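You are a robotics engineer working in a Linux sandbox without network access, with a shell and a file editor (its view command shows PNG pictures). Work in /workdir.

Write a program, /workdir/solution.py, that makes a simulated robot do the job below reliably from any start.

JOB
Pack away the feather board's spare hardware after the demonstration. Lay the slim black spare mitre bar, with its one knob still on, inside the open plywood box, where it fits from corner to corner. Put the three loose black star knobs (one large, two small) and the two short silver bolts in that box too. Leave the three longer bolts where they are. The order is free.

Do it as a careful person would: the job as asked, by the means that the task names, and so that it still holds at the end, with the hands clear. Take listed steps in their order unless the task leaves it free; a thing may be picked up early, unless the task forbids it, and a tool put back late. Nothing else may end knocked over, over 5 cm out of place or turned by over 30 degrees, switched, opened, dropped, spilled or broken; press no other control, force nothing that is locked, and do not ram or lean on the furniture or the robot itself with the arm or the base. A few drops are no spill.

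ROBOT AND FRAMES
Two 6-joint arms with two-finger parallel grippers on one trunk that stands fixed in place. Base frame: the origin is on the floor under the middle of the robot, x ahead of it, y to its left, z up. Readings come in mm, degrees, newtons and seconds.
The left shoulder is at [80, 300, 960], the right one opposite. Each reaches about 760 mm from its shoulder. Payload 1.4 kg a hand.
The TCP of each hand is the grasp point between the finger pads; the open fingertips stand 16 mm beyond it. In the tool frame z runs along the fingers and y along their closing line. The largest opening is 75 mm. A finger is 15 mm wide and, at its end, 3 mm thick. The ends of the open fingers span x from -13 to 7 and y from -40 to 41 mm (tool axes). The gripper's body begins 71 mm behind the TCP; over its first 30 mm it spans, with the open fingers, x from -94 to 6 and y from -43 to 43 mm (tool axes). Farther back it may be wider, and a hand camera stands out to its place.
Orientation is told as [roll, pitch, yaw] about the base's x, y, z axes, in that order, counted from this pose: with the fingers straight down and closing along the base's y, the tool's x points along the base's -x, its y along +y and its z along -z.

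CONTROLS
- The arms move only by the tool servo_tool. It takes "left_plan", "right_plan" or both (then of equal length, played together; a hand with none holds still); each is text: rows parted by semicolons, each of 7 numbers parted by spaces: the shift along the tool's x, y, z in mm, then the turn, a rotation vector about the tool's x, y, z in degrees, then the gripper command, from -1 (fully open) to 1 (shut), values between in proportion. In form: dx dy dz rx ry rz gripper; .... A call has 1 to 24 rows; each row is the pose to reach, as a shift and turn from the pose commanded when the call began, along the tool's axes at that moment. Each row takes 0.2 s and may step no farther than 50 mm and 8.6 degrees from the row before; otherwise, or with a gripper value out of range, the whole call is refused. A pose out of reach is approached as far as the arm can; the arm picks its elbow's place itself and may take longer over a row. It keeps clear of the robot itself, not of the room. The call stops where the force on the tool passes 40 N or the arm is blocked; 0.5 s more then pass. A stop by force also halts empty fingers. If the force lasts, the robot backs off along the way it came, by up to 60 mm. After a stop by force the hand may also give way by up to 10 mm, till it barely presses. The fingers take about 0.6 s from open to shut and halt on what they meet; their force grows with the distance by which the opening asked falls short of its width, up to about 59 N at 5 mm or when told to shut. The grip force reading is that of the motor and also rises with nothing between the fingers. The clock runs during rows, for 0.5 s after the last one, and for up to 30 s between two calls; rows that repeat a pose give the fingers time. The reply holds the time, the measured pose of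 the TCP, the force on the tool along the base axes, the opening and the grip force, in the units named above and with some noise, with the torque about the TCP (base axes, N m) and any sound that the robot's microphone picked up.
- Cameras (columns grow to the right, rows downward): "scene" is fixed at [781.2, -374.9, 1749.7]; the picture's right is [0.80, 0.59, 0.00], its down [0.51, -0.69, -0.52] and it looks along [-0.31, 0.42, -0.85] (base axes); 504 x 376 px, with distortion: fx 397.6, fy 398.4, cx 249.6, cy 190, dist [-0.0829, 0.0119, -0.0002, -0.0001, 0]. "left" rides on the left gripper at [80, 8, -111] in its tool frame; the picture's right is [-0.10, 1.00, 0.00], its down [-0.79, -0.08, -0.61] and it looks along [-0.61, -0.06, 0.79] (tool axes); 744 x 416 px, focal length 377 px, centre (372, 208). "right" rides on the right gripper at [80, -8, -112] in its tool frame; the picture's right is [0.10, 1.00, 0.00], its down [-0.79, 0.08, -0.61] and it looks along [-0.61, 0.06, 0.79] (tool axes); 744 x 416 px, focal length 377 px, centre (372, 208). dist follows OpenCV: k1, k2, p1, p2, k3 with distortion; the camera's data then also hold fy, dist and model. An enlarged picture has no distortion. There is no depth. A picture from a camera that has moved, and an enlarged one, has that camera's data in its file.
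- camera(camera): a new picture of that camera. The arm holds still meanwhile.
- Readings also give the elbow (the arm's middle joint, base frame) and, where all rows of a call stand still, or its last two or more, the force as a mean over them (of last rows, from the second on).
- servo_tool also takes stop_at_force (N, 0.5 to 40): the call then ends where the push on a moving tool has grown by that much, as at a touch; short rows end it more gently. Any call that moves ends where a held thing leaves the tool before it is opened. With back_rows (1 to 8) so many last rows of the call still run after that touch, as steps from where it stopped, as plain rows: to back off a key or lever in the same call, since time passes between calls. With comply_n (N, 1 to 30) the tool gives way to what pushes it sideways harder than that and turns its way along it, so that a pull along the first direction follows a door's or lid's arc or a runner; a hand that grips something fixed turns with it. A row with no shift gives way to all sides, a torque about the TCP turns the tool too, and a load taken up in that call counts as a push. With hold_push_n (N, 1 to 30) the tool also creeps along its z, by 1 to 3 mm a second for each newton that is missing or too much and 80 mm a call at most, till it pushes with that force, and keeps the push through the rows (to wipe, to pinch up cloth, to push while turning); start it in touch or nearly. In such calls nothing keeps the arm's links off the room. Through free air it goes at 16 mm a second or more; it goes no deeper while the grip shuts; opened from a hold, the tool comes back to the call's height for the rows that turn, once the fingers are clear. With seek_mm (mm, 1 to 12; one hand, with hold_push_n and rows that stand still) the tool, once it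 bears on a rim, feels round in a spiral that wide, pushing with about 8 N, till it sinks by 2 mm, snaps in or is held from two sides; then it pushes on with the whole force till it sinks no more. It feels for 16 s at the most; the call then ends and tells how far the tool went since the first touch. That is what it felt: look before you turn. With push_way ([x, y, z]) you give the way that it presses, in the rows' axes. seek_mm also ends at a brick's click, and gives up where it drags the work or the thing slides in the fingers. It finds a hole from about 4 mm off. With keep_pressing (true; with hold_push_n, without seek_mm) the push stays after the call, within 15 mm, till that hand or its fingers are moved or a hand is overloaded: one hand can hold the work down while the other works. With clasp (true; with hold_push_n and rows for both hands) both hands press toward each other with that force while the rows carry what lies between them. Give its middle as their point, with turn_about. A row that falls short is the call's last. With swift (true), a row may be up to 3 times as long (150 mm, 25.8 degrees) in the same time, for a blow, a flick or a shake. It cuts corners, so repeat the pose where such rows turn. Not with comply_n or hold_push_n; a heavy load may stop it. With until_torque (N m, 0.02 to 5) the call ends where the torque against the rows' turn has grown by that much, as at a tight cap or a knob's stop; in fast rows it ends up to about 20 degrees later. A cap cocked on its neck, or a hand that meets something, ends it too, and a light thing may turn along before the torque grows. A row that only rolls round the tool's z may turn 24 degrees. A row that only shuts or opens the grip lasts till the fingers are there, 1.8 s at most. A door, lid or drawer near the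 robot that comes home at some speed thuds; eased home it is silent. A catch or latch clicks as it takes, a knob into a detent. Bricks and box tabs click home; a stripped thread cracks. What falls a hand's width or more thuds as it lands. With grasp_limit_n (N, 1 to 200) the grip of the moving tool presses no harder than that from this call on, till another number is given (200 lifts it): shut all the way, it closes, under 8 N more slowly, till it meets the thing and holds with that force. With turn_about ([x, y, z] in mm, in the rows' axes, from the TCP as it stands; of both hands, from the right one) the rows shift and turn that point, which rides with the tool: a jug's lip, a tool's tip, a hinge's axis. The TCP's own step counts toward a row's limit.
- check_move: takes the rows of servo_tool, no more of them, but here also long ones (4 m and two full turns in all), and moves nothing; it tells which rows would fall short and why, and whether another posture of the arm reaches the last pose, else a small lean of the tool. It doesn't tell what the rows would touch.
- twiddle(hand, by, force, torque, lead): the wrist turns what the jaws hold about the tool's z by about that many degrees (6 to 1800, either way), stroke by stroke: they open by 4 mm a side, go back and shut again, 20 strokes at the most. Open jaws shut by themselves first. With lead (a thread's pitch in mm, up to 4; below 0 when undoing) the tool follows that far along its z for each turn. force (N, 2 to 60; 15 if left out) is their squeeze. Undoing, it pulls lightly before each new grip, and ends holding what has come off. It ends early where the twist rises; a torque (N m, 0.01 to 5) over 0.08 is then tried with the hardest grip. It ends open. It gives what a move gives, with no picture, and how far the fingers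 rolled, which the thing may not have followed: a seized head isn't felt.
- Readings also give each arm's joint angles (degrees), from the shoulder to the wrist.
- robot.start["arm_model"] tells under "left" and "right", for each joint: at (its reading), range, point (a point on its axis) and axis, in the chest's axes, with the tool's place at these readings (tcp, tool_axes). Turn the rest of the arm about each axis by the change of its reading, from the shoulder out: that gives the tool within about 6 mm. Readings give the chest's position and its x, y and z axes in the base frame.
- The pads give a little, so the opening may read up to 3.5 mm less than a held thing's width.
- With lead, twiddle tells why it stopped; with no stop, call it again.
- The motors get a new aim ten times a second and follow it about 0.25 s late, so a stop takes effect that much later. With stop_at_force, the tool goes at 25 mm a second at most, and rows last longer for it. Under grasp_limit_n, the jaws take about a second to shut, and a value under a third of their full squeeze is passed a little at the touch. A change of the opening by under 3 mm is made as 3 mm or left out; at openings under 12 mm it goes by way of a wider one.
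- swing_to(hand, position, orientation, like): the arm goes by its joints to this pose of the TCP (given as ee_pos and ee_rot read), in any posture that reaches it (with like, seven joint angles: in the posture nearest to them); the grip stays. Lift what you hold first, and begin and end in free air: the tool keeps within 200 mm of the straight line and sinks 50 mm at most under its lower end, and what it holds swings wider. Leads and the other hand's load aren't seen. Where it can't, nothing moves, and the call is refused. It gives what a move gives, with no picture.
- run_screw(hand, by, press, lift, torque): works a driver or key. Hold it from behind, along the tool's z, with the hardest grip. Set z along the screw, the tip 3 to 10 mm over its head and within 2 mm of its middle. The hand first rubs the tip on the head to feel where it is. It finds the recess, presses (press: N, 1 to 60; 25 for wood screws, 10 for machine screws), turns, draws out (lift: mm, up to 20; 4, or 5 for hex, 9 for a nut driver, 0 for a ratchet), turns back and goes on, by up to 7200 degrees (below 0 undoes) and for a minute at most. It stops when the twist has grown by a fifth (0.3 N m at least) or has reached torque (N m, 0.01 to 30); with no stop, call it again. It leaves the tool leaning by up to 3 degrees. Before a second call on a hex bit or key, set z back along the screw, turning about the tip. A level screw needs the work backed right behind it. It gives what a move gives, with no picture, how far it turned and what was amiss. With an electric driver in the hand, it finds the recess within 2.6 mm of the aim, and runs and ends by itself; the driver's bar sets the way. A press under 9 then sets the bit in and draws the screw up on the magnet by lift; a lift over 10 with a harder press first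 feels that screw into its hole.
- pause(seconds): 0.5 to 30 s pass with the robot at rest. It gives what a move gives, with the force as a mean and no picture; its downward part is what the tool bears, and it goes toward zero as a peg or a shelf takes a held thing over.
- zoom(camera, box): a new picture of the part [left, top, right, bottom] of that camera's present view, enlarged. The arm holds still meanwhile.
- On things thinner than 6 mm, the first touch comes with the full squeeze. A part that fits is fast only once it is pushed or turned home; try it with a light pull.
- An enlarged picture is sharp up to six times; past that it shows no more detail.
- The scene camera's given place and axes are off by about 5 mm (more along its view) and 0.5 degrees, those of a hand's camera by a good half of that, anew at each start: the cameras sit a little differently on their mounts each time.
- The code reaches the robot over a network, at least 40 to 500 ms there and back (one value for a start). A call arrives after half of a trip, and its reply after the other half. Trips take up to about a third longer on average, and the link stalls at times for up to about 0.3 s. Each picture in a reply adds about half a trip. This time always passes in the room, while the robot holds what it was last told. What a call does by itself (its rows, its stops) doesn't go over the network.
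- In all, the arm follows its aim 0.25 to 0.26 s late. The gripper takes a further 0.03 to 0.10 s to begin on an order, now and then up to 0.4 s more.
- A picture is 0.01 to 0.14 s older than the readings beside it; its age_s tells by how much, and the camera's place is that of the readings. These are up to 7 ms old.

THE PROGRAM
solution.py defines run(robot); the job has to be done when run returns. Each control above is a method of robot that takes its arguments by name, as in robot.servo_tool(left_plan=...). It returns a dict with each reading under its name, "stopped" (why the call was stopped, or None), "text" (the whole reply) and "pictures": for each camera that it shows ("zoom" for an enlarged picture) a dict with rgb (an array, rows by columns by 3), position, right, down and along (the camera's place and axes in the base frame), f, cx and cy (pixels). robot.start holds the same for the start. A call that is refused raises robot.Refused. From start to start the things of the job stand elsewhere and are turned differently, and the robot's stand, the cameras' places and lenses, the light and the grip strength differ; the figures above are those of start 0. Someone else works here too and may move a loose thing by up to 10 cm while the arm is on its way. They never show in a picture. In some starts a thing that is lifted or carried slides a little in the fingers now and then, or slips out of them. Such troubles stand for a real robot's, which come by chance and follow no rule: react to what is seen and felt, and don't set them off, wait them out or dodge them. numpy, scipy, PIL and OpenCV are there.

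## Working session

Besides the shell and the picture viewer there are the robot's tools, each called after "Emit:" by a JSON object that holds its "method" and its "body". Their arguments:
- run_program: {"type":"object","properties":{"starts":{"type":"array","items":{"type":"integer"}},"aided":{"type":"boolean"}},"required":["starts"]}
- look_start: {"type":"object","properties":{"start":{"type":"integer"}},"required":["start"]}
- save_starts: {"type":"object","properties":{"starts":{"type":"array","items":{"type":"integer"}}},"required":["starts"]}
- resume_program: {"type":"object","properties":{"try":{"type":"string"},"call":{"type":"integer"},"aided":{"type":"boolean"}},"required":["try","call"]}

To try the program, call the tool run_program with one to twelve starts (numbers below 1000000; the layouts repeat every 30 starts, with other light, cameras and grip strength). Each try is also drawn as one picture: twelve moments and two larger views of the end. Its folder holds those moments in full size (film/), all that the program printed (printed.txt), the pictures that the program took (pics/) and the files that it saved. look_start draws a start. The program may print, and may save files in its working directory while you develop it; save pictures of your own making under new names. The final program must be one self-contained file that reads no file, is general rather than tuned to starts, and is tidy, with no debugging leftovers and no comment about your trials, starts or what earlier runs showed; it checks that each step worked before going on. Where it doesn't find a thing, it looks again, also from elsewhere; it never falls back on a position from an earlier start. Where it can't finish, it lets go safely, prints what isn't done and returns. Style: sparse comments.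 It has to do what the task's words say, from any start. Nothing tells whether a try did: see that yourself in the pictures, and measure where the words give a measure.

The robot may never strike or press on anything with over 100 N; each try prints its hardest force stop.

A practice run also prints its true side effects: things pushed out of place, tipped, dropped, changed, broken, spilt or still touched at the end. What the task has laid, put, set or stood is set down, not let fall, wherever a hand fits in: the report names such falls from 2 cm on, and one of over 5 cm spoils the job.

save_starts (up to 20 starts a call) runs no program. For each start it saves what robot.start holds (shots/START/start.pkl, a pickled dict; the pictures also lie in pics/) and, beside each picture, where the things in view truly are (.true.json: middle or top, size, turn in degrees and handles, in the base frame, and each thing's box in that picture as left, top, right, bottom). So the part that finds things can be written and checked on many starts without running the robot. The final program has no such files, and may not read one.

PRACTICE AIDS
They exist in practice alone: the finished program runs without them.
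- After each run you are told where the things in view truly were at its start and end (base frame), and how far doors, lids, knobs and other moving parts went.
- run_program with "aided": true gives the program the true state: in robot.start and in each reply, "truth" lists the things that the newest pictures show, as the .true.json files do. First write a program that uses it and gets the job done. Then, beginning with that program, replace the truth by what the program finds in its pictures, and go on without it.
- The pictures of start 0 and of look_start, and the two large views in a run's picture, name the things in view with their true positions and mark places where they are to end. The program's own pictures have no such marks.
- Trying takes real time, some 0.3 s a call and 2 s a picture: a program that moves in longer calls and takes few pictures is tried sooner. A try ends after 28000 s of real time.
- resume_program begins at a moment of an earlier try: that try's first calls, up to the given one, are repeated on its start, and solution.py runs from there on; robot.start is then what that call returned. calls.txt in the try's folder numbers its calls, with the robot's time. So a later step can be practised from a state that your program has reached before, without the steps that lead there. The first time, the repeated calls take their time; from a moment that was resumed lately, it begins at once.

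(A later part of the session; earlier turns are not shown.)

```bash
cd /workdir && cat src/c_arm.py src/d_plan.py
```

```text
# ---------------------------------------------------------------- the arms

class Trouble(Exception):
    """A step did not go as planned."""


class Arm:
    """Postures q are joint readings plus calibrated offsets; poses are true ones."""

    ELBOW_STRAIGHT = 24.0

    def __init__(self, robot, side):
        self.robot, self.side = robot, side
        self.chain = Chain(robot.start['arm_model'][side], robot.start['chest position'])
        self.shoulder = self.chain.points[0]
        self.limits = self.chain.limits + [2.5, -2.5]
        self.offsets, self.sag, self.play = np.zeros((3, 6))
        self.friction = np.array([0.2, 0.65, 0.4, 0.35, 0.25, 0.3])
        self.base, self.trim = np.eye(4), np.eye(4)
        self.width, self.load, self.calibrated = WIDEST, None, False
        self.read(robot.start)
        self.aim, self.asked, self.hover = self.angles, self.angles, None
        self.eye = View(robot.start['pictures'][side], inverse(self.chain.pose(self.angles))).without(hand_blocks(WIDEST), 7)

    def read(self, reply):
        self.angles = np.array(reply[self.side + '_joint angles'], float)[self.chain.joints]
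        self.opening = reply[self.side + '_opening']

    @property
    def q(self):
        return self.angles + self.offsets

    @property
    def pose(self):
        return self.pose_at(self.q)

    def pose_at(self, q):
        return self.trim @ self.chain.pose(q)

    def bearing(self, point):
        """Distance and heading of a point from the shoulder."""
        x, y = np.moveaxis(np.asarray(point)[..., :2] - self.shoulder[:2], -1, 0)
        return np.hypot(x, y), np.degrees(np.arctan2(y, x))

    def postures(self, poses, seed=None):
        """Postures for poses, and how many degrees each has to spare (below 0: out of reach)."""
        if seed is None:
            seed = np.tile([0.0, 50, 65, 50, 90, 0], (len(poses), 1))
            seed[:, 0] = self.bearing(poses[:, :3, 3])[1] * self.chain.axes[0, 2]
        q, solved = self.chain.solve(inverse(self.trim) @ poses, seed)
        angles = q - self.offsets
        spare = np.minimum(angles - self.limits[:, 0], self.limits[:, 1] - angles).min(1)
        # Near the straight elbow a degree gives little reach, so the reach counts instead.
        reach = 200 * (np.cos(np.radians(self.ELBOW_STRAIGHT / 2)) - np.cos(np.radians(angles[:, 2].clip(0) / 2)))
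        return q, np.where(solved, np.minimum(spare, reach), -30.0)

    def cloud(self, q, opening, load=None, step=6):
        """Points on the hand and its load for each posture."""
        links = self.trim @ self.chain.links(q)
        shut, parting = hand_cloud(step)
        tool = links[:, 5] @ self.chain.tool
        parts = [carry(tool, shut + parting * np.reshape(opening, (-1, 1, 1))),
                 carry(links[:, 4] @ self.chain.tool, WRIST_MOTOR)]
        if load is not None:
            parts.append(carry(tool @ load.pose, load.cloud(step + 1)))
        return np.concatenate(parts, 1).astype(np.float32)

    def follow(self, path, width=None, steady=False):
        """Play postures as rows, leading each joint by its sag and friction, which are learnt on the way.

        A steady move may meet something: it goes on from the posture last asked for and learns nothing.
        """
        self.width = self.width if width is None else width
        for first in range(0, len(path), 22):
            self.asked, before, aims = self.asked if steady else self.q, self.angles, []
            for q in path[first:first + 22]:
                self.play = np.clip(self.play + (q - self.asked) / 0.15, -1, 1)
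                aims.append(q - self.offsets + self.sag + self.friction * self.play)
                self.asked = q
            self.send(aims)
            if not steady and self.angles[2] > self.ELBOW_STRAIGHT + 5:
                slack = self.aim - self.angles
                sliding = (np.abs(self.play) > 0.99) & (np.abs(self.angles - before) > 0.15)
                surprise = slack - self.sag - np.where(sliding, self.friction * self.play,
                                                       np.clip(slack - self.sag, -self.friction, self.friction))
                self.sag += 0.45 * surprise.clip(-1.5, 1.5)
                self.friction = np.clip(self.friction + 0.2 * surprise * self.play * sliding, 0.1, 1.2)
                self.play = np.clip((slack - self.sag) / self.friction, -1, 1)

    def send(self, aims):
        rows = difference(inverse(self.chain.pose(self.aim)) @ self.chain.pose(np.array(aims)), np.eye(4))
        grip = 1 - 2 * self.width / WIDEST
        plan = '; '.join(' '.join(f'{value:.3f}' for value in (*row, grip)) for row in rows)
        try:
            reply = self.robot.servo_tool(**{self.side + '_plan': plan})
        except self.robot.Refused as refusal:
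            raise Trouble(f'a move of the {self.side} arm was refused: {refusal}') from None
        self.read(reply)
        self.aim = aims[-1]
        if reply['stopped'] or 'out of reach' in reply['text']:
            self.aim, self.asked, self.play = self.angles + self.sag, self.q, np.zeros(6)
            note('   short', reply['text'][:200])
        if reply['stopped']:
            raise Trouble(reply['stopped'])

    def set_fingers(self, width):
        self.width = width
        self.send([self.aim] * 3)

    def sweep(self, waypoints, stride, width=None):
        """Go through postures along straight lines in joint space."""
        path, last = [], self.q
        for q in waypoints:
            steps = self.chain.pose(np.linspace(last, q, 13))
            steps = np.linalg.norm(difference(steps[1:], steps[:-1]).reshape(-1, 2, 3), axis=2)
            count = int(np.ceil(12 * (steps / [stride, 5.5]).max() + 1e-3))
            path.extend(np.linspace(last, q, count + 1)[1:])
            last = q
        self.follow(path, width)

    def glide(self, goal, stride=12.0, width=None, steady=False):
        """Move the tool in a straight line."""
        start = self.pose_at(self.asked) if steady else self.pose
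        way = difference(goal, start)
        count = int(np.ceil(max(np.linalg.norm(way[:3]) / stride, np.linalg.norm(way[3:]) / 4, 1)))
        path, spare = self.postures(nudged(start, np.linspace(0, way, count + 1)[1:], start[:3, 3]), self.q)
        if spare.min() < -2.5:
            raise Trouble(f'the {self.side} arm cannot reach')
        self.follow(path, width, steady)

    def settle(self, goal, within=2.2, stride=12.0, width=None):
        self.glide(goal, stride, width)
        for _ in range(2):
            if np.linalg.norm(difference(goal, self.pose)[:3]) > within:
                self.glide(goal)
        if np.linalg.norm(difference(goal, self.pose)[:3]) > 12:
            raise Trouble(f'the {self.side} arm does not get to its place')

    def step_down(self, goal):
        """Tells by how much the hand fell short of the step."""
        lag = self.pose[2, 3] - self.pose_at(self.asked)[2, 3]
        self.glide(goal, 6.0, steady=True)
        note('   step', difference(self.pose, goal)[:3], self.pose[2, 3] - goal[2, 3] - lag)
        return self.pose[2, 3] - goal[2, 3] - lag

    def touch(self, depth):
        """Feel downward by at most depth; tells whether something bears the hand."""
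        behind = 0
        for _ in range(depth // 4):
            missed = self.step_down(shifted(self.pose_at(self.asked), [0, 0, -4]))
            behind = max(behind + missed, 0)
            if behind > 5 and missed > 2.5 or behind > 11:
                return True
        return False

    def lower(self, goal, beyond=0):
        """Go down to the goal in steps and feel beyond it; tells whether something bears the hand."""
        start = self.pose_at(self.asked)
        count = int(np.ceil(np.linalg.norm(goal[:3, 3] - start[:3, 3]) / 16))
        for share in np.linspace(0, 1, count + 1)[1:]:
            if self.step_down(nudged(start, share * difference(goal, start), start[:3, 3])) > 6 and self.touch(8):
                return True
        return self.touch(beyond)

    def rise(self):
        """Return to where the last descent began."""
        if self.hover is not None and self.pose[2, 3] < self.pose_at(self.hover)[2, 3] - 8:
            self.glide(self.pose_at(self.hover))
        self.hover, self.trim = None, self.base

    def holds(self, kind):
        narrowest, widest = HOLDS[kind].widths
        return narrowest <= self.opening <= widest

    def relax(self):
        """Stop pressing, without moving."""
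        self.asked, self.play = self.q, np.zeros(6)
        self.send([self.angles + self.sag])

    def look(self):
        picture = self.robot.camera(camera=self.side)['pictures'][self.side]
        view = View(picture, self.pose @ inverse(self.chain.pose(self.angles)))
        return view.without([carry(self.pose, block) for block in hand_blocks(self.opening)], 7)

    def calibrate(self, sightings):
        """Fit joint offsets and a shift to pairs of joint readings and true tool poses."""
        angles, poses = map(np.array, zip(*sightings))

        def misfit(x):
            error = difference(shifted(self.chain.pose(angles + x[:6]), x[6:]), poses)
            return np.r_[(error / [2, 2, 2, 0.3, 0.3, 0.3]).ravel(), x[:6] / 2, x[6:] / [5, 5, 2]]

        x = least_squares(misfit, np.zeros(9), loss='soft_l1', f_scale=1.5).x
        self.offsets, self.base, self.trim = x[:6], frame(x[6:]), frame(x[6:])


# ---------------------------------------------------------------- planning

Move = namedtuple('Move', 'pose way opening cost')


def optimise(cost, low, high, count=500, rounds=4):
    """Random search, narrowing in on the best samples."""
    low, high = np.array(low, float), np.array(high, float)
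    samples = RANDOM.uniform(low, high, (3 * count, len(low)))
    for spread in 0.14 * 0.55 ** np.arange(rounds):
        costs = cost(*samples.T)
        best = samples[np.argsort(costs)[:20]]
        samples = best[np.arange(count) % 20] + spread * (high - low) * RANDOM.normal(size=(count, len(low)))
        samples = np.clip(np.vstack([best, samples]), low, high)
    return best[0], costs.min()


def crowding(clouds, bodies):
    """Cost of coming near bodies; touching the job's own things matters less."""
    costs = 0
    for body in bodies:
        gap = body.gap(clouds)
        weight, scale = (14, 2.5) if body.kind in HOLDS else (45, 3.5)
        costs = costs + weight * np.exp(-gap.clip(0) / scale) - 25 * gap.clip(None, 0)
    return costs


def way_out(poses, slant):
    """Shift for each mm of height gained, between straight up and back along the fingers."""
    back = poses[..., :3, 2] / poses[..., 2:3, 2]
    return np.asarray(slant)[..., None] * back * [1, 1, 0] + [0, 0, 1]


def effort(arm, poses, ways, rises, openings, bodies, load=None):
    """Cost of reaching the poses from above, along the ways."""
    q, spare = arm.postures(poses)
    spare = np.minimum(spare, arm.postures(shifted(poses, ways * np.reshape(rises, (-1, 1))), q)[1])
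    costs = np.where(spare > 0, 25 * np.exp(-np.abs(spare) / 2.5), 5000 - spare)
    able = spare > 0
    if able.any():
        cloud = arm.cloud(q[able], np.broadcast_to(openings, able.shape)[able], load)
        lift = (ways * np.reshape(rises, (-1, 1)))[able, None].astype(np.float32)
        costs[able] += crowding(np.concatenate([cloud + part * lift for part in (0, 0.17, 0.35, 0.55, 0.75, 1)], 1), bodies)
    return costs


def natural_lean(arm, point):
    return float(np.interp(arm.bearing(point)[0], [440, 520, 590, 640], [14, 24, 36, 45]))


def grasp_pose(thing, rotation, opening, along=None):
    """The pose that has the thing between the pads and the lower fingertip at its height."""
    hold = HOLDS[thing.kind]
    spot = carry(thing.pose, np.array([[hold.along if along is None else along, 0, hold.height]]))[0]
    z = (thing.place[2] + hold.tips + 16 * -rotation[..., 2, 2] + 6 * np.abs(rotation[..., 2, 0])
         + (opening / 2 + 2) * np.abs(rotation[..., 2, 1]))
    root, slope = rotation @ np.array([-7.0, 0, 0]), rotation @ np.array([0.44, 0, 1])
    pad = root + slope * ((spot[2] - z - root[..., 2]) / slope[..., 2])[..., None]
    return frame(np.concatenate([spot[:2] - pad[..., :2], np.asarray(z)[..., None]], -1), rotation)


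def plan_grasp(arm, thing, bodies, wanted_lean):
    hold = HOLDS[thing.kind]
    toward = arm.bearing(thing.place)[1]
    square = yaw_of(thing.pose) + {'bar': 180, 'large knob': 90}.get(thing.kind, 0)
    twist, level = {'bar': (0, 0.35), 'short bolt': (15, 0.06)}.get(thing.kind, (180, 0.04))

    def build(heading, lean, sway, slant, slack):
        askew = wrap(toward + heading - square, hold.period)
        heading = toward + heading - askew + np.clip(askew, -twist, twist)
        opening = np.minimum(hold.widths[1] + slack, WIDEST)
        poses = grasp_pose(thing, attitude(heading, lean, sway), opening)
        return poses, way_out(poses, slant), opening, np.abs(wrap(heading - square, hold.period))

    def cost(heading, lean, sway, slant, slack):
        poses, ways, opening, askew = build(heading, lean, sway, slant, slack)
        return (effort(arm, poses, ways, HOVER_Z - poses[:, 2, 3], opening, bodies + [thing])
                + level * (6 * np.abs(lean - wanted_lean) + sway ** 2)
                + 0.006 * askew ** 2 + 4 * (1 - slant) + 6 * np.exp(-slack / 7) + 0.02 * np.abs(heading))

    best, least = optimise(cost, [-130, -10, -32, 0, 0], [130, 48, 32, 1, 22], 250)
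    return Move(*build(*best)[:3], least)


def held_pose(thing, grasp):
    """Where a thing sits in the fingers once they have shut on it and squared it."""
    x_axis, y_axis, z_axis = grasp[:3, :3].T
    heading, lean = np.degrees(np.arctan2(-y_axis[0], y_axis[1])), np.degrees(np.arctan2(-x_axis[2], -z_axis[2]))
    square = yaw_of(thing.pose)
    if thing.kind != 'large knob':
        square += wrap(heading - square, min(HOLDS[thing.kind].period, 180))
    settled = Body(thing.kind, flat(*thing.place, square))
    return inverse(grasp_pose(settled, attitude(heading, lean), 0)) @ settled.pose


def plan_placing(arm, box, bodies, more):
    """A pose that sets the arm's load down in the box, sparing room if more knobs are to come."""
    load = arm.load
    opening = min(arm.opening + 10, WIDEST)
    lean_now = np.degrees(np.arctan2(-load.pose[0, 2], -load.pose[2, 2]))
    lowest = np.vstack([carry(load.pose, load.cloud()), finger_slice(16, opening, 1), finger_slice(16, opening, -1)])
    toward = arm.bearing(box.place)[1]
    room = np.c_[tuple(grid(np.arange(-60, 61, 5), np.arange(-45, 46, 5)))]
    spots = carry(box.pose, at_height(room, FLOOR_Z + 10 - RIM_Z))[:, None]
    room = room[np.min([body.gap(spots) for body in bodies], 0) > 13]
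    hog = {'bar': 0, 'short bolt': 38}.get(load.kind, 60)
    # Limits of x, y, heading, tilt, slant and height, and what tilt costs.
    reach, tilt, slant, above, level = {'bar': ((15, 15), 8, 0, 0, 0.5),
                                        'short bolt': ((85, 68), 35, 1, 12, 0.008)}.get(load.kind, ((78, 60), 18, 1, 0, 0.06))

    def build(x, y, heading, lean, sway, slant, above):
        rotation = attitude(toward + heading, lean_now + lean, sway)
        position = np.stack([x, y, 0 * x], -1) @ box.pose[:3, :3].T + box.place - rotation @ load.place
        position[..., 2] = FLOOR_Z + above - (rotation[..., 2, :] @ lowest.T).min(-1)
        poses = frame(position, rotation)
        return poses, way_out(poses, slant)

    def cost(x, y, heading, lean, sway, slant, above):
        poses, ways = build(x, y, heading, lean, sway, slant, above)
        outside = (np.abs(carry(inverse(box.pose) @ poses, lowest)[..., :2]) - BOX_INNER).max((1, 2)).clip(0)
        taken = ((hog - np.hypot(x[:, None] - room[:, 0], y[:, None] - room[:, 1])) / 20).clip(0, 1).sum(1)
        return (effort(arm, poses, ways, HOVER_Z - poses[:, 2, 3], opening, bodies, load) + 100 * outside
                + level * lean ** 2 + min(level, 0.08) * sway ** 2 + 0.01 * np.abs(heading) + 2 * slant
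                + 1.2 * above + 0.12 * taken * more)

    high = np.array([*reach, 75, tilt, tilt, slant, above])
    best, least = optimise(cost, high * [-1, -1, -1, -1, -1, 0, 0], high, 400, 6)
    return Move(*build(*best), opening, least)


def plan_route(arm, goal, bodies, opening, near_edge):
    """Postures that lead to the goal posture clear of the bodies, low and over the table."""
    start, ends = arm.q, arm.pose_at(np.array([arm.q, goal]))
    shares = np.linspace(0, 1, 9)[1:, None, None]

    def legs(postures):
        q = np.concatenate([a + shares * (b - a) for a, b in zip(postures, postures[1:])]).swapaxes(0, 1)
        cloud = arm.cloud(q.reshape(-1, 6), opening, arm.load, 12)
        gaps = np.min([body.gap(cloud, 40.0) for body in bodies], 0).reshape(len(q), -1)
        places = arm.pose_at(q.reshape(-1, 6))[:, :3, 3].reshape(len(q), -1, 3)
        outside = (near_edge + 35 - places[..., 0].min(1)).clip(0) * (arm.load is not None)
        length = np.linalg.norm(np.diff(places, axis=1), axis=2).sum(1)
        return gaps, 0.01 * length + 0.03 * (places[..., 2].max(1) - HOVER_Z).clip(0) + 0.2 * outside

    def detours(*samples):
        postures, spares = [np.tile(start, (len(samples[0]), 1))], []
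        for share, back, up in (samples[:3], samples[3:]):
            poses = arm.pose_at(start + share[:, None] * (goal - start))
            inward = unit((arm.shoulder - poses[:, :3, 3]) * [1, 1, 0])
            q, spare = arm.postures(shifted(poses, inward * back[:, None] + np.outer(up, [0, 0, 1])),
                                    start + share[:, None] * (goal - start))
            postures.append(q)
            spares.append(spare)
        return postures + [np.tile(goal, (len(samples[0]), 1))], np.min(spares, 0)

    def cost(*samples):
        postures, spare = detours(*samples)
        gaps, costs = legs(postures)
        return costs + 30 * np.exp(-gaps.clip(-15) / 7).sum(1) + np.where(spare > 0, 0, 5000 - spare)

    direct = legs([start[None], goal[None]])[0][0]
    if direct[:-1].min() >= min(22, direct[-1]):
        return [goal]
    best = optimise(cost, [0, 0, 0, 0.5, 0, 0], [0.5, 230, 110, 1, 230, 110], 50)[0]
    postures, spare = detours(*best[:, None])
    if spare[0] < 0 or legs(postures)[0].min() < min(3, direct[0] - 1, direct[-1] - 1):
        raise Trouble(f'no free way for the {arm.side} arm')
    return [q[0] for q in postures[1:]]


def plan_view(arm, points, bodies, height, heading=0.0):
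    """A pose at this height from which the hand's camera sees the points, from about the heading."""
    middle = points.mean(0)
    toward = arm.bearing(middle)[1]

    def build(turned, lean, back, aside):
        position = np.einsum('...ab,...b->...a', turn('z', toward + turned), np.stack([-back, aside, 0 * back], -1))
        return frame(position + [*middle[:2], height], attitude(toward + turned, lean))

    def cost(turned, lean, back, aside):
        poses = build(turned, lean, back, aside)
        q, spare = arm.postures(poses)
        cloud = arm.cloud(q, WIDEST, arm.load, 12)
        gap = np.min([body.gap(cloud, 60.0) for body in bodies], 0)
        return (150 * np.exp(-gap.clip(-20) / 12) - 100 * arm.eye.sees(carry(inverse(poses), points)).mean(1)
                + 0.3 * np.abs(turned - heading) + 0.08 * np.abs(back) + 0.05 * np.abs(aside)
                + np.where(spare > 0, 20 * np.exp(-np.abs(spare) / 4), 5000 - spare))

    best, least = optimise(cost, [-70, -10, -40, -50], [70, 50, 300, 50], 150)
    if least > 20:
        raise Trouble(f'the {arm.side} camera finds no place to look from')
    return build(*best)
```

```bash
cd /workdir && cat src/e_job.py; cat build.py dev/main.py dev/drop.py dev/dropcfg.py dev/rec.py tmp/s.sh tmp/n.sh tmp/ed.py
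```

```text
# ---------------------------------------------------------------- the room

WANTED = ['bar', 'large knob', 'small knob', 'small knob', 'short bolt', 'short bolt']
FINDERS = {'bar': (find_bars, 8), 'knob': (find_knobs, 28), 'bolt': (find_bolts, 4)}
IN_REACH = (330, 800, -480, 520)


def family(kind):
    return kind.split()[-1]


def above(bodies, height):
    """The parts of bodies above a height: those that can hide something lying there."""
    blocks = [block for body in bodies for block in body.blocks() if block[:, 2].max() > height]
    return [np.maximum(block, [-np.inf, -np.inf, height]) for block in blocks]


def spots(area, step, z):
    return at_height(np.c_[tuple(grid(np.arange(*area[:2], step), np.arange(*area[2:], step)))], z)


class Room:
    """What is known of the table. Packed things have their poses in the box's frame."""

    def __init__(self, box, board, panel):
        self.box, self.board, self.panel = box, board, panel
        self.loose, self.packed, self.other_bolts, self.mirages = [], [], [], []
        x, y = board.place[:2]
        left = panel.place[1] + PANEL_HALF[1]
        self.near_edge = x - 140
        self.area = np.array([x - 150, x + 160, y - 190, left + 30])
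        self.fixtures = Body('rip fence and far boards', np.eye(4),
                             [(x - 220, x + 600, left + 45, left + 345, 0, TABLE_Z, 965),
                              (x + 170, x + 600, y + 40, y + 330, 0, TABLE_Z, 990)])

    def contents(self):
        return [Body(thing.kind, self.box.pose @ thing.pose, thing.solids) for thing in self.packed]

    def missing(self):
        return list((Counter(WANTED) - Counter(thing.kind for thing in self.packed)).elements())

    def known(self, kind):
        return [thing for thing in self.loose if thing.kind == kind]

    def bodies(self, but=None):
        """Everything that stands up from the table and the panel."""
        return [body for body in [self.fixtures, self.board, self.box] + self.other_bolts + self.loose + self.contents()
                if body is not but]

    def level(self, points):
        """Height of what lies under the points."""
        in_box, on_panel = ((np.abs(carry(inverse(body.pose), np.atleast_2d(points))[:, :2]) < half).all(1)
                            for body, half in ((self.box, BOX_OUTER), (self.panel, np.add(PANEL_HALF, 4))))
        return np.where(in_box, FLOOR_Z, np.where(on_panel, PANEL_Z, TABLE_Z))

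    def find(self, what, views, area, but=None, levels=(PANEL_Z, TABLE_Z)):
        """Rated things of a family on the table or the panel, best first, apart from the known ones."""
        finder, height = FINDERS[what]
        places = spots(np.clip(area, self.area[[0, 0, 2, 2]], self.area[[1, 1, 3, 3]]), 10, 0)
        found = []
        for z in levels:
            here = places[self.level(places) == z]
            if len(here):
                hiding = above(self.bodies(but) + [self.panel] + [body for _, body in found], z + height)
                hiding.append(np.vstack(above([self.box], z + height)))
                bounds = np.c_[here.min(0) - 10, here.max(0) + 10][:2].ravel()
                found += [(value, body) for value, body in finder([view.without(hiding, 3) for view in views], z, bounds)
                          if self.level(body.place)[0] == z and (what == 'knob' or body.place[0] > self.near_edge + 4)]
        return sorted(found, key=lambda pair: -pair[0])

    def notice(self, what, views):
        """Add things of a family that the views show, leaving out what proved a mirage from afar."""
        for value, body in self.find(what, views, self.area):
            note('   notice', value, body.kind, body.place)
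            if value < {'long bolt': 0.85, 'short bolt': 0.5}.get(body.kind, 0):
                continue
            if len(views) > 1 and any(apart(body.pose, pose) < 8 for pose in self.mirages):
                continue
            if len(self.known(body.kind)) < self.missing().count(body.kind):
                self.loose.append(body)
            elif what == 'bolt':
                self.other_bolts.append(body)


def elsewhere(seen, known):
    """Whether two poses of the box differ by more than the cameras do."""
    return apart(seen, known) > 13 or abs(yaw_of(inverse(known) @ seen)) > 4


def best_rim(view, box, spread, pivot, rough=False):
    """Fit the rim near its last pose; if it is not there, wherever it has got to."""
    fits = [fit_box(view, align_box(view, box, spread, pivot) if rough else box, spread, pivot)]
    if fits[0].share < 0.8:
        for pose in [box] + search_box([view], around(box[:3, 3], 240)):
            if apart(pose, box) < 150:
                pose = pose @ flat(0, 0, 0, 180 * round(yaw_of(inverse(pose) @ box) / 180))
                pose = align_box(view, pose, np.maximum(spread, (7, 7, 4, 1, 1, 2)), pivot)
                fits.append(fit_box(view, pose, spread, pivot))
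    return max(fits, key=lambda fit: fit.share * fit.count)


# ---------------------------------------------------------------- the job

class Job:
    TRIES = 7

    def __init__(self, robot):
        self.robot, self.room = robot, None
        self.arms = [Arm(robot, side) for side in ('left', 'right')]
        self.busy = self.origin = self.last_seen = None
        self.scene_error = np.eye(4)
        self.setbacks = Counter()

    # ---- getting about

    def parking(self, arm):
        side = np.sign(arm.shoulder[1])
        return frame((250, 430 * side, 1030), attitude(30 * side, 10))

    def travel(self, arm, pose, width=None):
        if self.busy not in (None, arm):
            self.park()
        self.busy = arm
        q, spare = arm.postures(pose[None])
        if spare[0] < -1.5:
            raise Trouble(f'the {arm.side} arm cannot reach')
        bodies = self.room.bodies() + [self.room.panel]
        opening = arm.opening if width is None else max(width, arm.opening)
        arm.sweep(plan_route(arm, q[0], bodies, opening, self.room.near_edge), 28 if arm.load is None else 18, width)
        return q[0]

    def come_over(self, arm, pose, way, width=None):
        """Go to above the pose; a little short of it where that would stretch the arm."""
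        over = shifted(pose, way * (HOVER_Z - pose[2, 3]))
        inward = unit((arm.shoulder - over[:3, 3]) * [1, 1, 0])
        options = np.array([shifted(over, short * inward) for short in (0, 7, 14)])
        arm.hover = self.travel(arm, options[np.minimum(arm.postures(options)[1], 5).argmax()], width)

    def park(self):
        if self.busy:
            self.busy.rise()
            self.travel(self.busy, self.parking(self.busy))
            self.busy = None

    def look_at(self, arm, points, height, heading=0.0):
        self.travel(arm, plan_view(arm, points, self.room.bodies(), height, heading), WIDEST)
        return arm.look()

    def arm_for(self, point, other=False):
        """The arm on the point's side of the box, calibrated; or the other one if that reaches too."""
        arm, far = self.arms if point[1] > self.room.box.place[1] else self.arms[::-1]
        if other and far.bearing(point)[0] < 650:
            arm = far
        if not arm.calibrated:
            self.calibrate(arm)
        return arm

    # ---- looking

    def scene(self):
        return View(self.robot.camera(camera='scene')['pictures']['scene'], self.scene_error)

    def enlarge(self, wide, area):
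        """The wide view, and enlarged pieces of it that cover the area with the same brightness."""
        pixels, size, views = wide.project(spots(area, 12, PANEL_Z)), wide.size // 3, [wide]
        pixels = pixels[((pixels >= 0) & (pixels < wide.size)).all(1)]
        low, high = pixels.min(0) - 6, pixels.max(0) + 6
        counts = np.ceil((high - low - 16) / (size - 16)).astype(int).clip(1)
        for corner in zip(*grid(*map(np.linspace, low, high - size, counts))):
            left, top = corner = np.clip(corner, 0, wide.size - size).astype(int)
            if ((pixels > corner + 8) & (pixels < corner + size - 8)).all(1).sum() > 6:
                reply = self.robot.zoom(camera='scene', box=[int(v) for v in (*corner, *(corner + size))])
                piece = View(reply['pictures']['zoom'], self.scene_error)
                piece.rgb *= np.median(wide.rgb[top:top + size[1], left:left + size[0]]) / np.median(piece.rgb)
                views.append(piece)
        return views

    def first_survey(self):
        wide = self.scene()
        fits = [fit_box(wide, pose, (20, 20, 20, 0.4, 0.4, 3), pose[:3, 3]) for pose in search_box([wide], IN_REACH)]
        fit = max(fits, key=lambda fit: fit.share, default=None)
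        if fit is None or fit.share < 0.4:
            raise Trouble('the box is not to be seen')
        # The rim's known height tells the camera's error along its view.
        ray = fit.pose[:3, 3] - wide.pose[:3, 3]
        error = frame(ray * (RIM_Z - fit.pose[2, 3]) / ray[2])
        self.scene_error, wide.pose = error @ self.scene_error, error @ wide.pose
        box = Body('box', levelled(error @ fit.pose, RIM_Z))
        views = self.enlarge(wide, (370, 740, -440, 480))
        board = find_board(views, (400, 900, -450, 0))
        if board is None:
            raise Trouble('the tall feather board is not to be seen')
        clear = wide.without([np.vstack(above([box], PANEL_Z))] + board.blocks())
        panel = find_panel(clear, (300, 1000, -100, 600), yaw_of(board.pose))
        if panel is None:
            raise Trouble('the panel is not to be seen')
        self.room = Room(box, board, panel)
        for what in FINDERS:
            self.room.notice(what, [wide] if what == 'bar' else views)
        # A long bolt half hidden by a knob looks short, so the bolts are told apart only later.
        for bolt in self.room.known('short bolt'):
            self.room.loose.remove(bolt)
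            self.room.other_bolts.append(bolt)

    def survey(self, what):
        self.park()
        wide = self.scene()
        if what == 'bolt':
            self.room.other_bolts = []
        self.room.notice(what, [wide] if what == 'bar' else self.enlarge(wide, self.room.area))

    def calibrate(self, arm):
        """Learn the arm's reading errors from views of the box's rim."""
        sightings = []
        for height, heading in ((1100, 0), (1030, 25), (1060, -25), (1010, 0), (1130, 10)):
            rim = carry(self.room.box.pose, sides(BOX_OUTER, 8)[0])
            view = self.look_at(arm, rim, height, heading)
            spread = (4, 4, 4, 1, 1, 1) if sightings else (9, 9, 9, 3, 3, 3)
            fit = best_rim(view, self.room.box.pose, spread, arm.pose[:3, 3], True)
            if self.check_box():
                sightings = []
            elif fit.share > 0.8 and fit.count > 100:
                sightings.append((arm.angles, self.room.box.pose @ inverse(fit.pose) @ arm.pose))
                note('cal', arm.side, arm.pose[:3, 3], fit.share, fit.count, difference(sightings[-1][1], arm.pose))
                arm.calibrate(sightings)
                if len(sightings) == 3:
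                    break
        if not sightings:
            raise Trouble(f'the {arm.side} camera does not find the box')
        arm.calibrated = True

    def move_box(self, seen):
        box = self.room.box
        moved = elsewhere(seen, box.pose)
        if moved:
            note('BOX MOVED', box.place, seen[:3, 3])
            box.pose = levelled(seen, RIM_Z)
        return moved

    def check_box(self):
        """Follow the box with the scene camera; tells whether it has moved."""
        box = self.room.box.pose
        fit = best_rim(self.scene(), box, (5, 5, 0.3, 0.1, 0.1, 2), box[:3, 3])
        return fit.share > 0.5 and self.move_box(fit.pose)

    def sight_load(self, arm, view):
        """Measure how the bar sits in the fingers."""
        if arm.load.kind == 'bar':
            fit = fit_bar(view, arm.pose @ arm.load.pose, (6, 3, 1.5, 0.5, 4, 0.3))
            note('held', fit.share, fit.count, difference(inverse(arm.pose @ arm.load.pose) @ fit.pose, np.eye(4)))
            if fit.share > 0.4 and fit.count > 25:
                arm.load.pose = inverse(arm.pose) @ fit.pose

    def sight_box(self, arm):
        """Set the arm's pose right by the rim as its camera sees it; tells whether the box has moved."""
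        view = arm.look()
        self.sight_load(arm, view)
        view = view.without(Body('', arm.pose @ arm.load.pose, arm.load.solids).blocks(), 8)
        fit = best_rim(view, self.room.box.pose, (4, 4, 4, 1, 1, 1), arm.pose[:3, 3])
        note('rim', fit.share, fit.count, difference(self.room.box.pose @ inverse(fit.pose) @ arm.pose, arm.pose))
        if fit.share < (0.9 if elsewhere(fit.pose, self.room.box.pose) else 0.75) or fit.count < 50:
            return self.check_box()
        moved = self.move_box(fit.pose)
        arm.trim = self.room.box.pose @ inverse(fit.pose) @ arm.trim
        return moved

    def spot(self, view, thing, reach):
        """The thing of this family that the view shows nearest to where it was."""
        room = self.room
        if thing.kind == 'bar':
            clear = view.without(above(room.bodies(thing), thing.place[2] + 8))
            fit = fit_bar(clear, thing.pose, (6, 6, 2, 0.3, 0.3, 1.5))
            note('bar fit', fit.share, fit.count)
            if fit.share > 0.42 and fit.count > 50 and darkness(clear, Body('bar', fit.pose, BAR_SOLIDS)) > 0.26:
                return Body('bar', levelled(fit.pose, thing.place[2]))
            reach += 110
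        found = room.find(family(thing.kind), [view], around(thing.place, reach), thing,
                          (PANEL_Z, TABLE_Z) if reach > 40 else (thing.place[2],))
        note('found', [(round(value, 2), body.kind, body.place.round()) for value, body in found])
        found = [(value - apart(body.pose, thing.pose) / 200, body) for value, body in found if body.kind in HOLDS]
        return max(found, key=lambda pair: pair[0], default=(0, None))[1]

    def reconcile(self, arm, thing, seen, yaw):
        """A small difference is the arm's error and a large one a move; tells whether it was small."""
        still = apart(seen.pose, thing.pose) < 16 and seen.place[2] == thing.place[2]
        if still:
            arm.trim = shifted(arm.trim, thing.place - seen.place)
        thing.pose = flat(*(thing if still else seen).place, yaw)
        return still

    def inspect(self, arm, thing):
        """Look at a thing from near by, and around it if it is gone."""
        self.last_seen = thing.place
        for height, heading, reach in ((110, 0, 35), (190, 0, 130), (170, 30, 130), (170, -30, 130)):
            points = np.vstack([carry(thing.pose, thing.cloud(20)), thing.place + prism(circle(0.7 * reach), 0, 30)])
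            seen = self.spot(self.look_at(arm, points, thing.place[2] + height + 50 * (thing.kind == 'bar'), heading), thing, reach)
            if seen:
                thing.kind, thing.solids = seen.kind, seen.solids
                return self.reconcile(arm, thing, seen, yaw_of(seen.pose))
        self.room.loose.remove(thing)
        self.room.mirages.append(thing.pose)
        raise Trouble(f'the {thing.kind} is not where it was seen')

    def search(self, kind):
        """Look for a thing of this kind: with the scene camera, then over the table with the hands' cameras."""
        room = self.room
        self.survey(family(kind))
        x0, _, y0, y1 = room.area
        patches = [(x0 + 85, y) for y in (y0 + 90, y0 + 230, y1 - 130, y1 - 300)]
        if self.last_seen is not None:
            patches.insert(0, self.last_seen[:2])
        for heading in (0, 30, -30):
            for middle in patches:
                if room.known(kind):
                    return
                points = spots(around(middle, 91), 45, PANEL_Z)
                room.notice(family(kind), [self.look_at(self.arm_for(middle), points, 1085, heading)])
        if not room.known(kind):
            raise Trouble(f'no {kind} is to be seen')

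    # ---- handling

    def aim(self, arm, thing, pose, opening):
        """The grasp pose, set right by another look at the thing."""
        view = arm.look()
        if family(thing.kind) == 'knob':
            error = brass_offset(view, thing)
            note('aim', error)
            if np.linalg.norm(error) < 10:
                arm.trim = shifted(arm.trim, -error)
                return pose
        elif seen := self.spot(view, thing, 25):
            turned = wrap(yaw_of(seen.pose) - yaw_of(thing.pose), 180)
            note('aim', seen.place - thing.place, turned, check(self, seen))
            bar_turn = turned * (thing.kind == 'bar')
            if self.reconcile(arm, thing, seen, yaw_of(thing.pose) + bar_turn) and max(abs(turned) / 25, abs(bar_turn) / 8) < 1:
                return grasp_pose(thing, turn('z', bar_turn) @ pose[:3, :3], opening)
        elif thing.kind == 'short bolt':
            return pose
        raise Trouble(f'the {thing.kind} has moved')

    def pick(self, arm, thing):
        room, hold = self.room, HOLDS[thing.kind]
        lean = natural_lean(arm, room.box.place)
        if thing.kind == 'bar':
            lean = max(lean, natural_lean(arm, thing.place))
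        elif thing.kind == 'short bolt':
            lean = max(lean - 20, 12)
        pose, way, opening, cost = plan_grasp(arm, thing, room.bodies(thing) + [room.panel] * int(thing.place[2] < PANEL_Z), lean)
        note('grasp', thing.kind, check(self, thing), 'cost', round(cost), angles_of(pose), opening, arm.postures(pose[None])[1])
        if cost > 400:
            raise Trouble(f'the {arm.side} hand cannot get at the {thing.kind}')
        self.come_over(arm, pose, way, opening)
        arm.settle(shifted(pose, 32 * way), 3)
        pose = self.aim(arm, thing, pose, opening)
        arm.settle(shifted(pose, 30 * way))
        if family(thing.kind) == 'knob':
            if arm.lower(pose):
                raise Trouble(f'the fingers meet something at the {thing.kind}')
            arm.settle(pose, 2.5)
        else:
            if not arm.lower(pose, 24) or arm.pose[2, 3] > pose[2, 3] + 12:
                raise Trouble(f'the fingers do not get down beside the {thing.kind}')
            arm.relax()
            note('touched', difference(arm.pose, pose))
            arm.trim = shifted(arm.trim, [0, 0, pose[2, 3] - hold.tips - arm.pose[2, 3]])
        sink = (opening - hold.widths[0]) / 2 * abs(pose[2, 1])
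        arm.glide(shifted(arm.pose, [0, 0, -sink]), width=0, steady=True)
        arm.set_fingers(0)
        note('gripped', arm.opening, difference(arm.pose, pose))
        if not arm.holds(thing.kind):
            arm.set_fingers(opening)
            raise Trouble(f'the fingers missed the {thing.kind}')
        arm.load = Body(thing.kind, held_pose(thing, arm.pose), BAR_SOLIDS if thing.kind == 'bar' else None)
        self.origin = Move(arm.pose, way, opening, cost)
        room.loose.remove(thing)
        arm.glide(shifted(arm.pose, 12 * way), 4)
        arm.rise()
        self.sight_load(arm, arm.look())

    def release(self, arm, opening):
        arm.relax()
        if not arm.holds(arm.load.kind):
            raise Trouble(f'the {arm.load.kind} has left the fingers')
        arm.set_fingers(opening)
        arm.load = None

    def place(self, arm):
        room, kind = self.room, arm.load.kind
        more = sum(family(other) == 'knob' for other in room.missing()) > 1 and kind != 'bar'
        pose, way, opening, cost = plan_placing(arm, room.box, room.bodies() + [room.panel], more)
        resting = pose @ arm.load.pose
        note('placing', kind, 'cost', round(cost), angles_of(pose), (inverse(room.box.pose) @ resting)[:3, 3], arm.postures(pose[None])[1])
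        if cost > 600:
            raise Trouble(f'the {arm.side} hand finds no room for the {kind}')
        self.come_over(arm, pose, way)
        for height in (RIM_Z + 9, RIM_Z + 7):
            if self.sight_box(arm):
                raise Trouble('the box has moved')
            pose = resting @ inverse(arm.load.pose)
            arm.settle(shifted(pose, way * (height - FLOOR_Z)))
        arm.lower(pose, 4 if kind == 'short bolt' else 20)
        note('down', difference(arm.pose, pose))
        if arm.pose[2, 3] > pose[2, 3] + 16:
            raise Trouble(f'the {kind} does not go down into the box')
        resting = levelled(arm.pose @ arm.load.pose, FLOOR_Z)
        self.release(arm, opening)
        room.packed.append(Body(kind, inverse(room.box.pose) @ resting))
        self.last_seen = None
        arm.rise()
        note('seen', arm.look().size)
        note('placed', check(self, Body(kind, resting)))

    def put_back(self, arm):
        pose, way, opening, _ = self.origin
        thing = Body(arm.load.kind, pose @ arm.load.pose)
        self.come_over(arm, pose, way)
        arm.lower(pose, 20)
        self.release(arm, opening)
        self.room.loose.append(thing)
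        arm.rise()

    def pack(self, kind):
        room = self.room
        if not (self.busy and self.busy.load):
            if not room.known(kind):
                self.search(kind)
            side = self.busy.shoulder[1] if self.busy else 1
            thing = max(room.known(kind), key=lambda thing: thing.place[1] * side)
            arm = self.arm_for(thing.place, self.setbacks[kind] in (3, 5))
            self.inspect(arm, thing)
            self.check_box()
            self.pick(arm, thing)
        self.place(self.busy)

    def recover(self, giving_up):
        arm = self.busy
        if arm:
            if arm.load:
                arm.set_fingers(0)
                if not arm.holds(arm.load.kind):
                    self.last_seen, arm.load = arm.pose[:3, 3], None
            arm.rise()
            if arm.load and giving_up:
                self.put_back(arm)
        self.check_box()

    def work(self):
        for arm in self.arms:
            arm.glide(shifted(arm.pose, [0, 0, 95]), 25)
            arm.sweep(arm.postures(self.parking(arm)[None])[0], 32)
        self.first_survey()
        room = self.room
        note('box', check(self, room.box), 'board', room.board.place, yaw_of(room.board.pose), 'panel', room.panel.place)
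        for body in room.loose + room.other_bolts:
            note('  ', body.kind, check(self, body))
        while True:
            kinds = [kind for kind in room.missing() if self.setbacks[kind] < self.TRIES]
            if not kinds:
                break
            try:
                self.pack(kinds[0])
                self.setbacks[kinds[0]] = 0
            except Trouble as trouble:
                note('TROUBLE', trouble)
                self.setbacks[kinds[0]] += 1
                self.recover(self.setbacks[kinds[0]] >= self.TRIES)
        self.park()
        note('END', room.missing())
import glob, sys
src = ''.join(open(f).read() for f in sorted(glob.glob('/workdir/src/*.py')))
open('/workdir/tmp/lib.py', 'w').write(src)
if len(sys.argv) > 1:
    extra = ''.join(open(f'/workdir/dev/{n}.py').read() for n in sys.argv[1:] if n != 'final')
    open('/workdir/solution.py', 'w').write(src + extra)


NAMES = {'bar': 'spare mitre bar', 'large knob': 'large star knob', 'small knob': 'small four-lobed knob', 'short bolt': 'short hex bolt', 'long bolt': 'hex bolt', 'box': 'plywood box'}
def angles_of(p):
    x, y, z = p[:3, :3].T
    return np.degrees([np.arctan2(-y[0], y[1]), np.arctan2(-x[2], -z[2]), np.arcsin(y[2])]).round()
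def check(job, body):
    T = [t for e in job.robot.log[::-1] for t in (e[2].get('truth') or []) if t['name'] == NAMES[body.kind] and 'centre' in t and np.hypot(*(body.place[:2] - t['centre'][:2])) < 40]
    if not T: return f'{body.place.round()} yaw {yaw_of(body.pose):.0f}'
    t = T[0]
    return f"{body.place.round()} yaw {yaw_of(body.pose):.0f} err {(body.place[:2] - t['centre'][:2]).round(1)} true yaw {t['yaw']:.0f} tilt {t.get('tilt')} z {t.get('foot_top_z')}"
def run(robot):
    global note
    robot = Rec(robot); plain = note
    note = lambda *a: plain(f'[{len(robot.log) - 1}]', *[round(float(x), 2) if isinstance(x, (float, np.floating)) else x for x in a])
    job = Job(robot); looks = []; plain_look = Arm.look
    def look(arm):
        v = plain_look(arm); r = job.room; pack = lambda b: b and (b.kind, b.pose.copy())
        looks.append(dict(n=len(robot.log) - 1, side=arm.side, view={**v.__dict__, 'rgb': v.rgb.astype(np.uint8)}, pose=arm.pose, opening=arm.opening, load=pack(arm.load), box=pack(r.box), board=pack(r.board), panel=pack(r.panel),
                          loose=[pack(b) for b in r.loose], packed=[pack(b) for b in r.packed], other_bolts=[pack(b) for b in r.other_bolts], truth=robot.log[-1][2].get('truth')))
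        return v
    Arm.look = look
    try: job.work()
    except Exception: note(traceback.format_exc())
    robot.save(); pickle.dump(looks, open('looks.pkl', 'wb'))


# emulated slips for trying the recovery: each thing is dropped once, on the way to the box
_place, _dropped = Job.place, Counter()
def place(job, arm):
    kind = arm.load.kind; key = (kind, job.room.missing().count(kind))
    rng = np.random.default_rng(int(abs(job.robot.start['left_ee_pos'][0]) * 1000) + 7 * WANTED.index(kind) + key[1])
    if not _dropped[key] and family(kind) in DROP and rng.random() < CHANCE:
        _dropped[key] = 1
        share = rng.uniform(*SHARE)
        pose, way, opening, cost = plan_placing(arm, job.room.box, job.room.bodies() + [job.room.panel], True)
        if share > 0.1:
            q = arm.postures(shifted(pose, way * (HOVER_Z - pose[2, 3]))[None])[0][0]
            arm.hover = job.travel(arm, arm.pose_at(arm.q + share * (q - arm.q)))
        note('DROP', kind, share, (arm.pose @ arm.load.pose)[:3, 3])
        arm.set_fingers(min(arm.opening + 14, 75)); arm.set_fingers(0)
        truth = job.robot.camera(camera='scene').get('truth') or []
        note('FELL', [(t['centre'], t.get('tilt'), t.get('foot_top_z')) for t in truth if t['name'] == NAMES[kind] and 'centre' in t])
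        raise Trouble('emulated slip')
    _place(job, arm)
Job.place = place
DROP, CHANCE, SHARE = ('bar', 'knob', 'bolt'), 1.0, (-0.2, 0.45)


import pickle, time, traceback
class Rec:
    def __init__(s, robot):
        s._r = robot; s.start = robot.start; s.Refused = robot.Refused; s.log = [('start', {}, robot.start)]; s.truth = robot.start.get('truth')
    def __getattr__(s, name):
        def call(**kw):
            r = getattr(s._r, name)(**kw); s.log.append((name, kw, r))
            if r.get('truth'): s.truth = r['truth']
            return r
        return call
    def save(s): pickle.dump(s.log, open('log.pkl', 'wb'))
def note(*a):
    with open('notes.txt', 'a') as f, np.printoptions(precision=1, suppress=True, linewidth=200): print(*a, file=f)
#!/bin/bash
# s.sh RUN : troubles only
for f in /workdir/runs/$1*/notes.txt; do echo -n "$(basename $(dirname $f)): "; grep -E 'TROUBLE|FELL|BOX|END|Error|^   short' $f | sed -E 's/TROUBLE/!!/; s/the //g; s/\.//g' | tr -s ' ' | cut -c1-110 | awk '{k=$0; sub(/^\[[0-9]+\]/,"",k); if(k!=p) printf "%s; ", $0; else printf "+ "; p=k}'; echo; done
#!/bin/bash
# n.sh RUN [all]
for f in /workdir/runs/$1*/notes.txt; do echo "== $f"; if [ -n "$2" ]; then cat $f; else grep -v -E '\]    (lower|touch|bar|small|large|short|long) |\] (cal|rim|found|bar fit) ' $f; fi | tr -s ' ' | cut -c1-150; done
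def sub(path, old, new):
    path='/workdir/src/'+path; s=open(path).read(); assert s.count(old)==1, (path, s.count(old), old[:70]); open(path,'w').write(s.replace(old,new))
def cut(path, a, b, new):
    path='/workdir/src/'+path; s=open(path).read(); i=s.index(a); j=s.index(b,i) if b else len(s); open(path,'w').write(s[:i]+new+s[j:])
```

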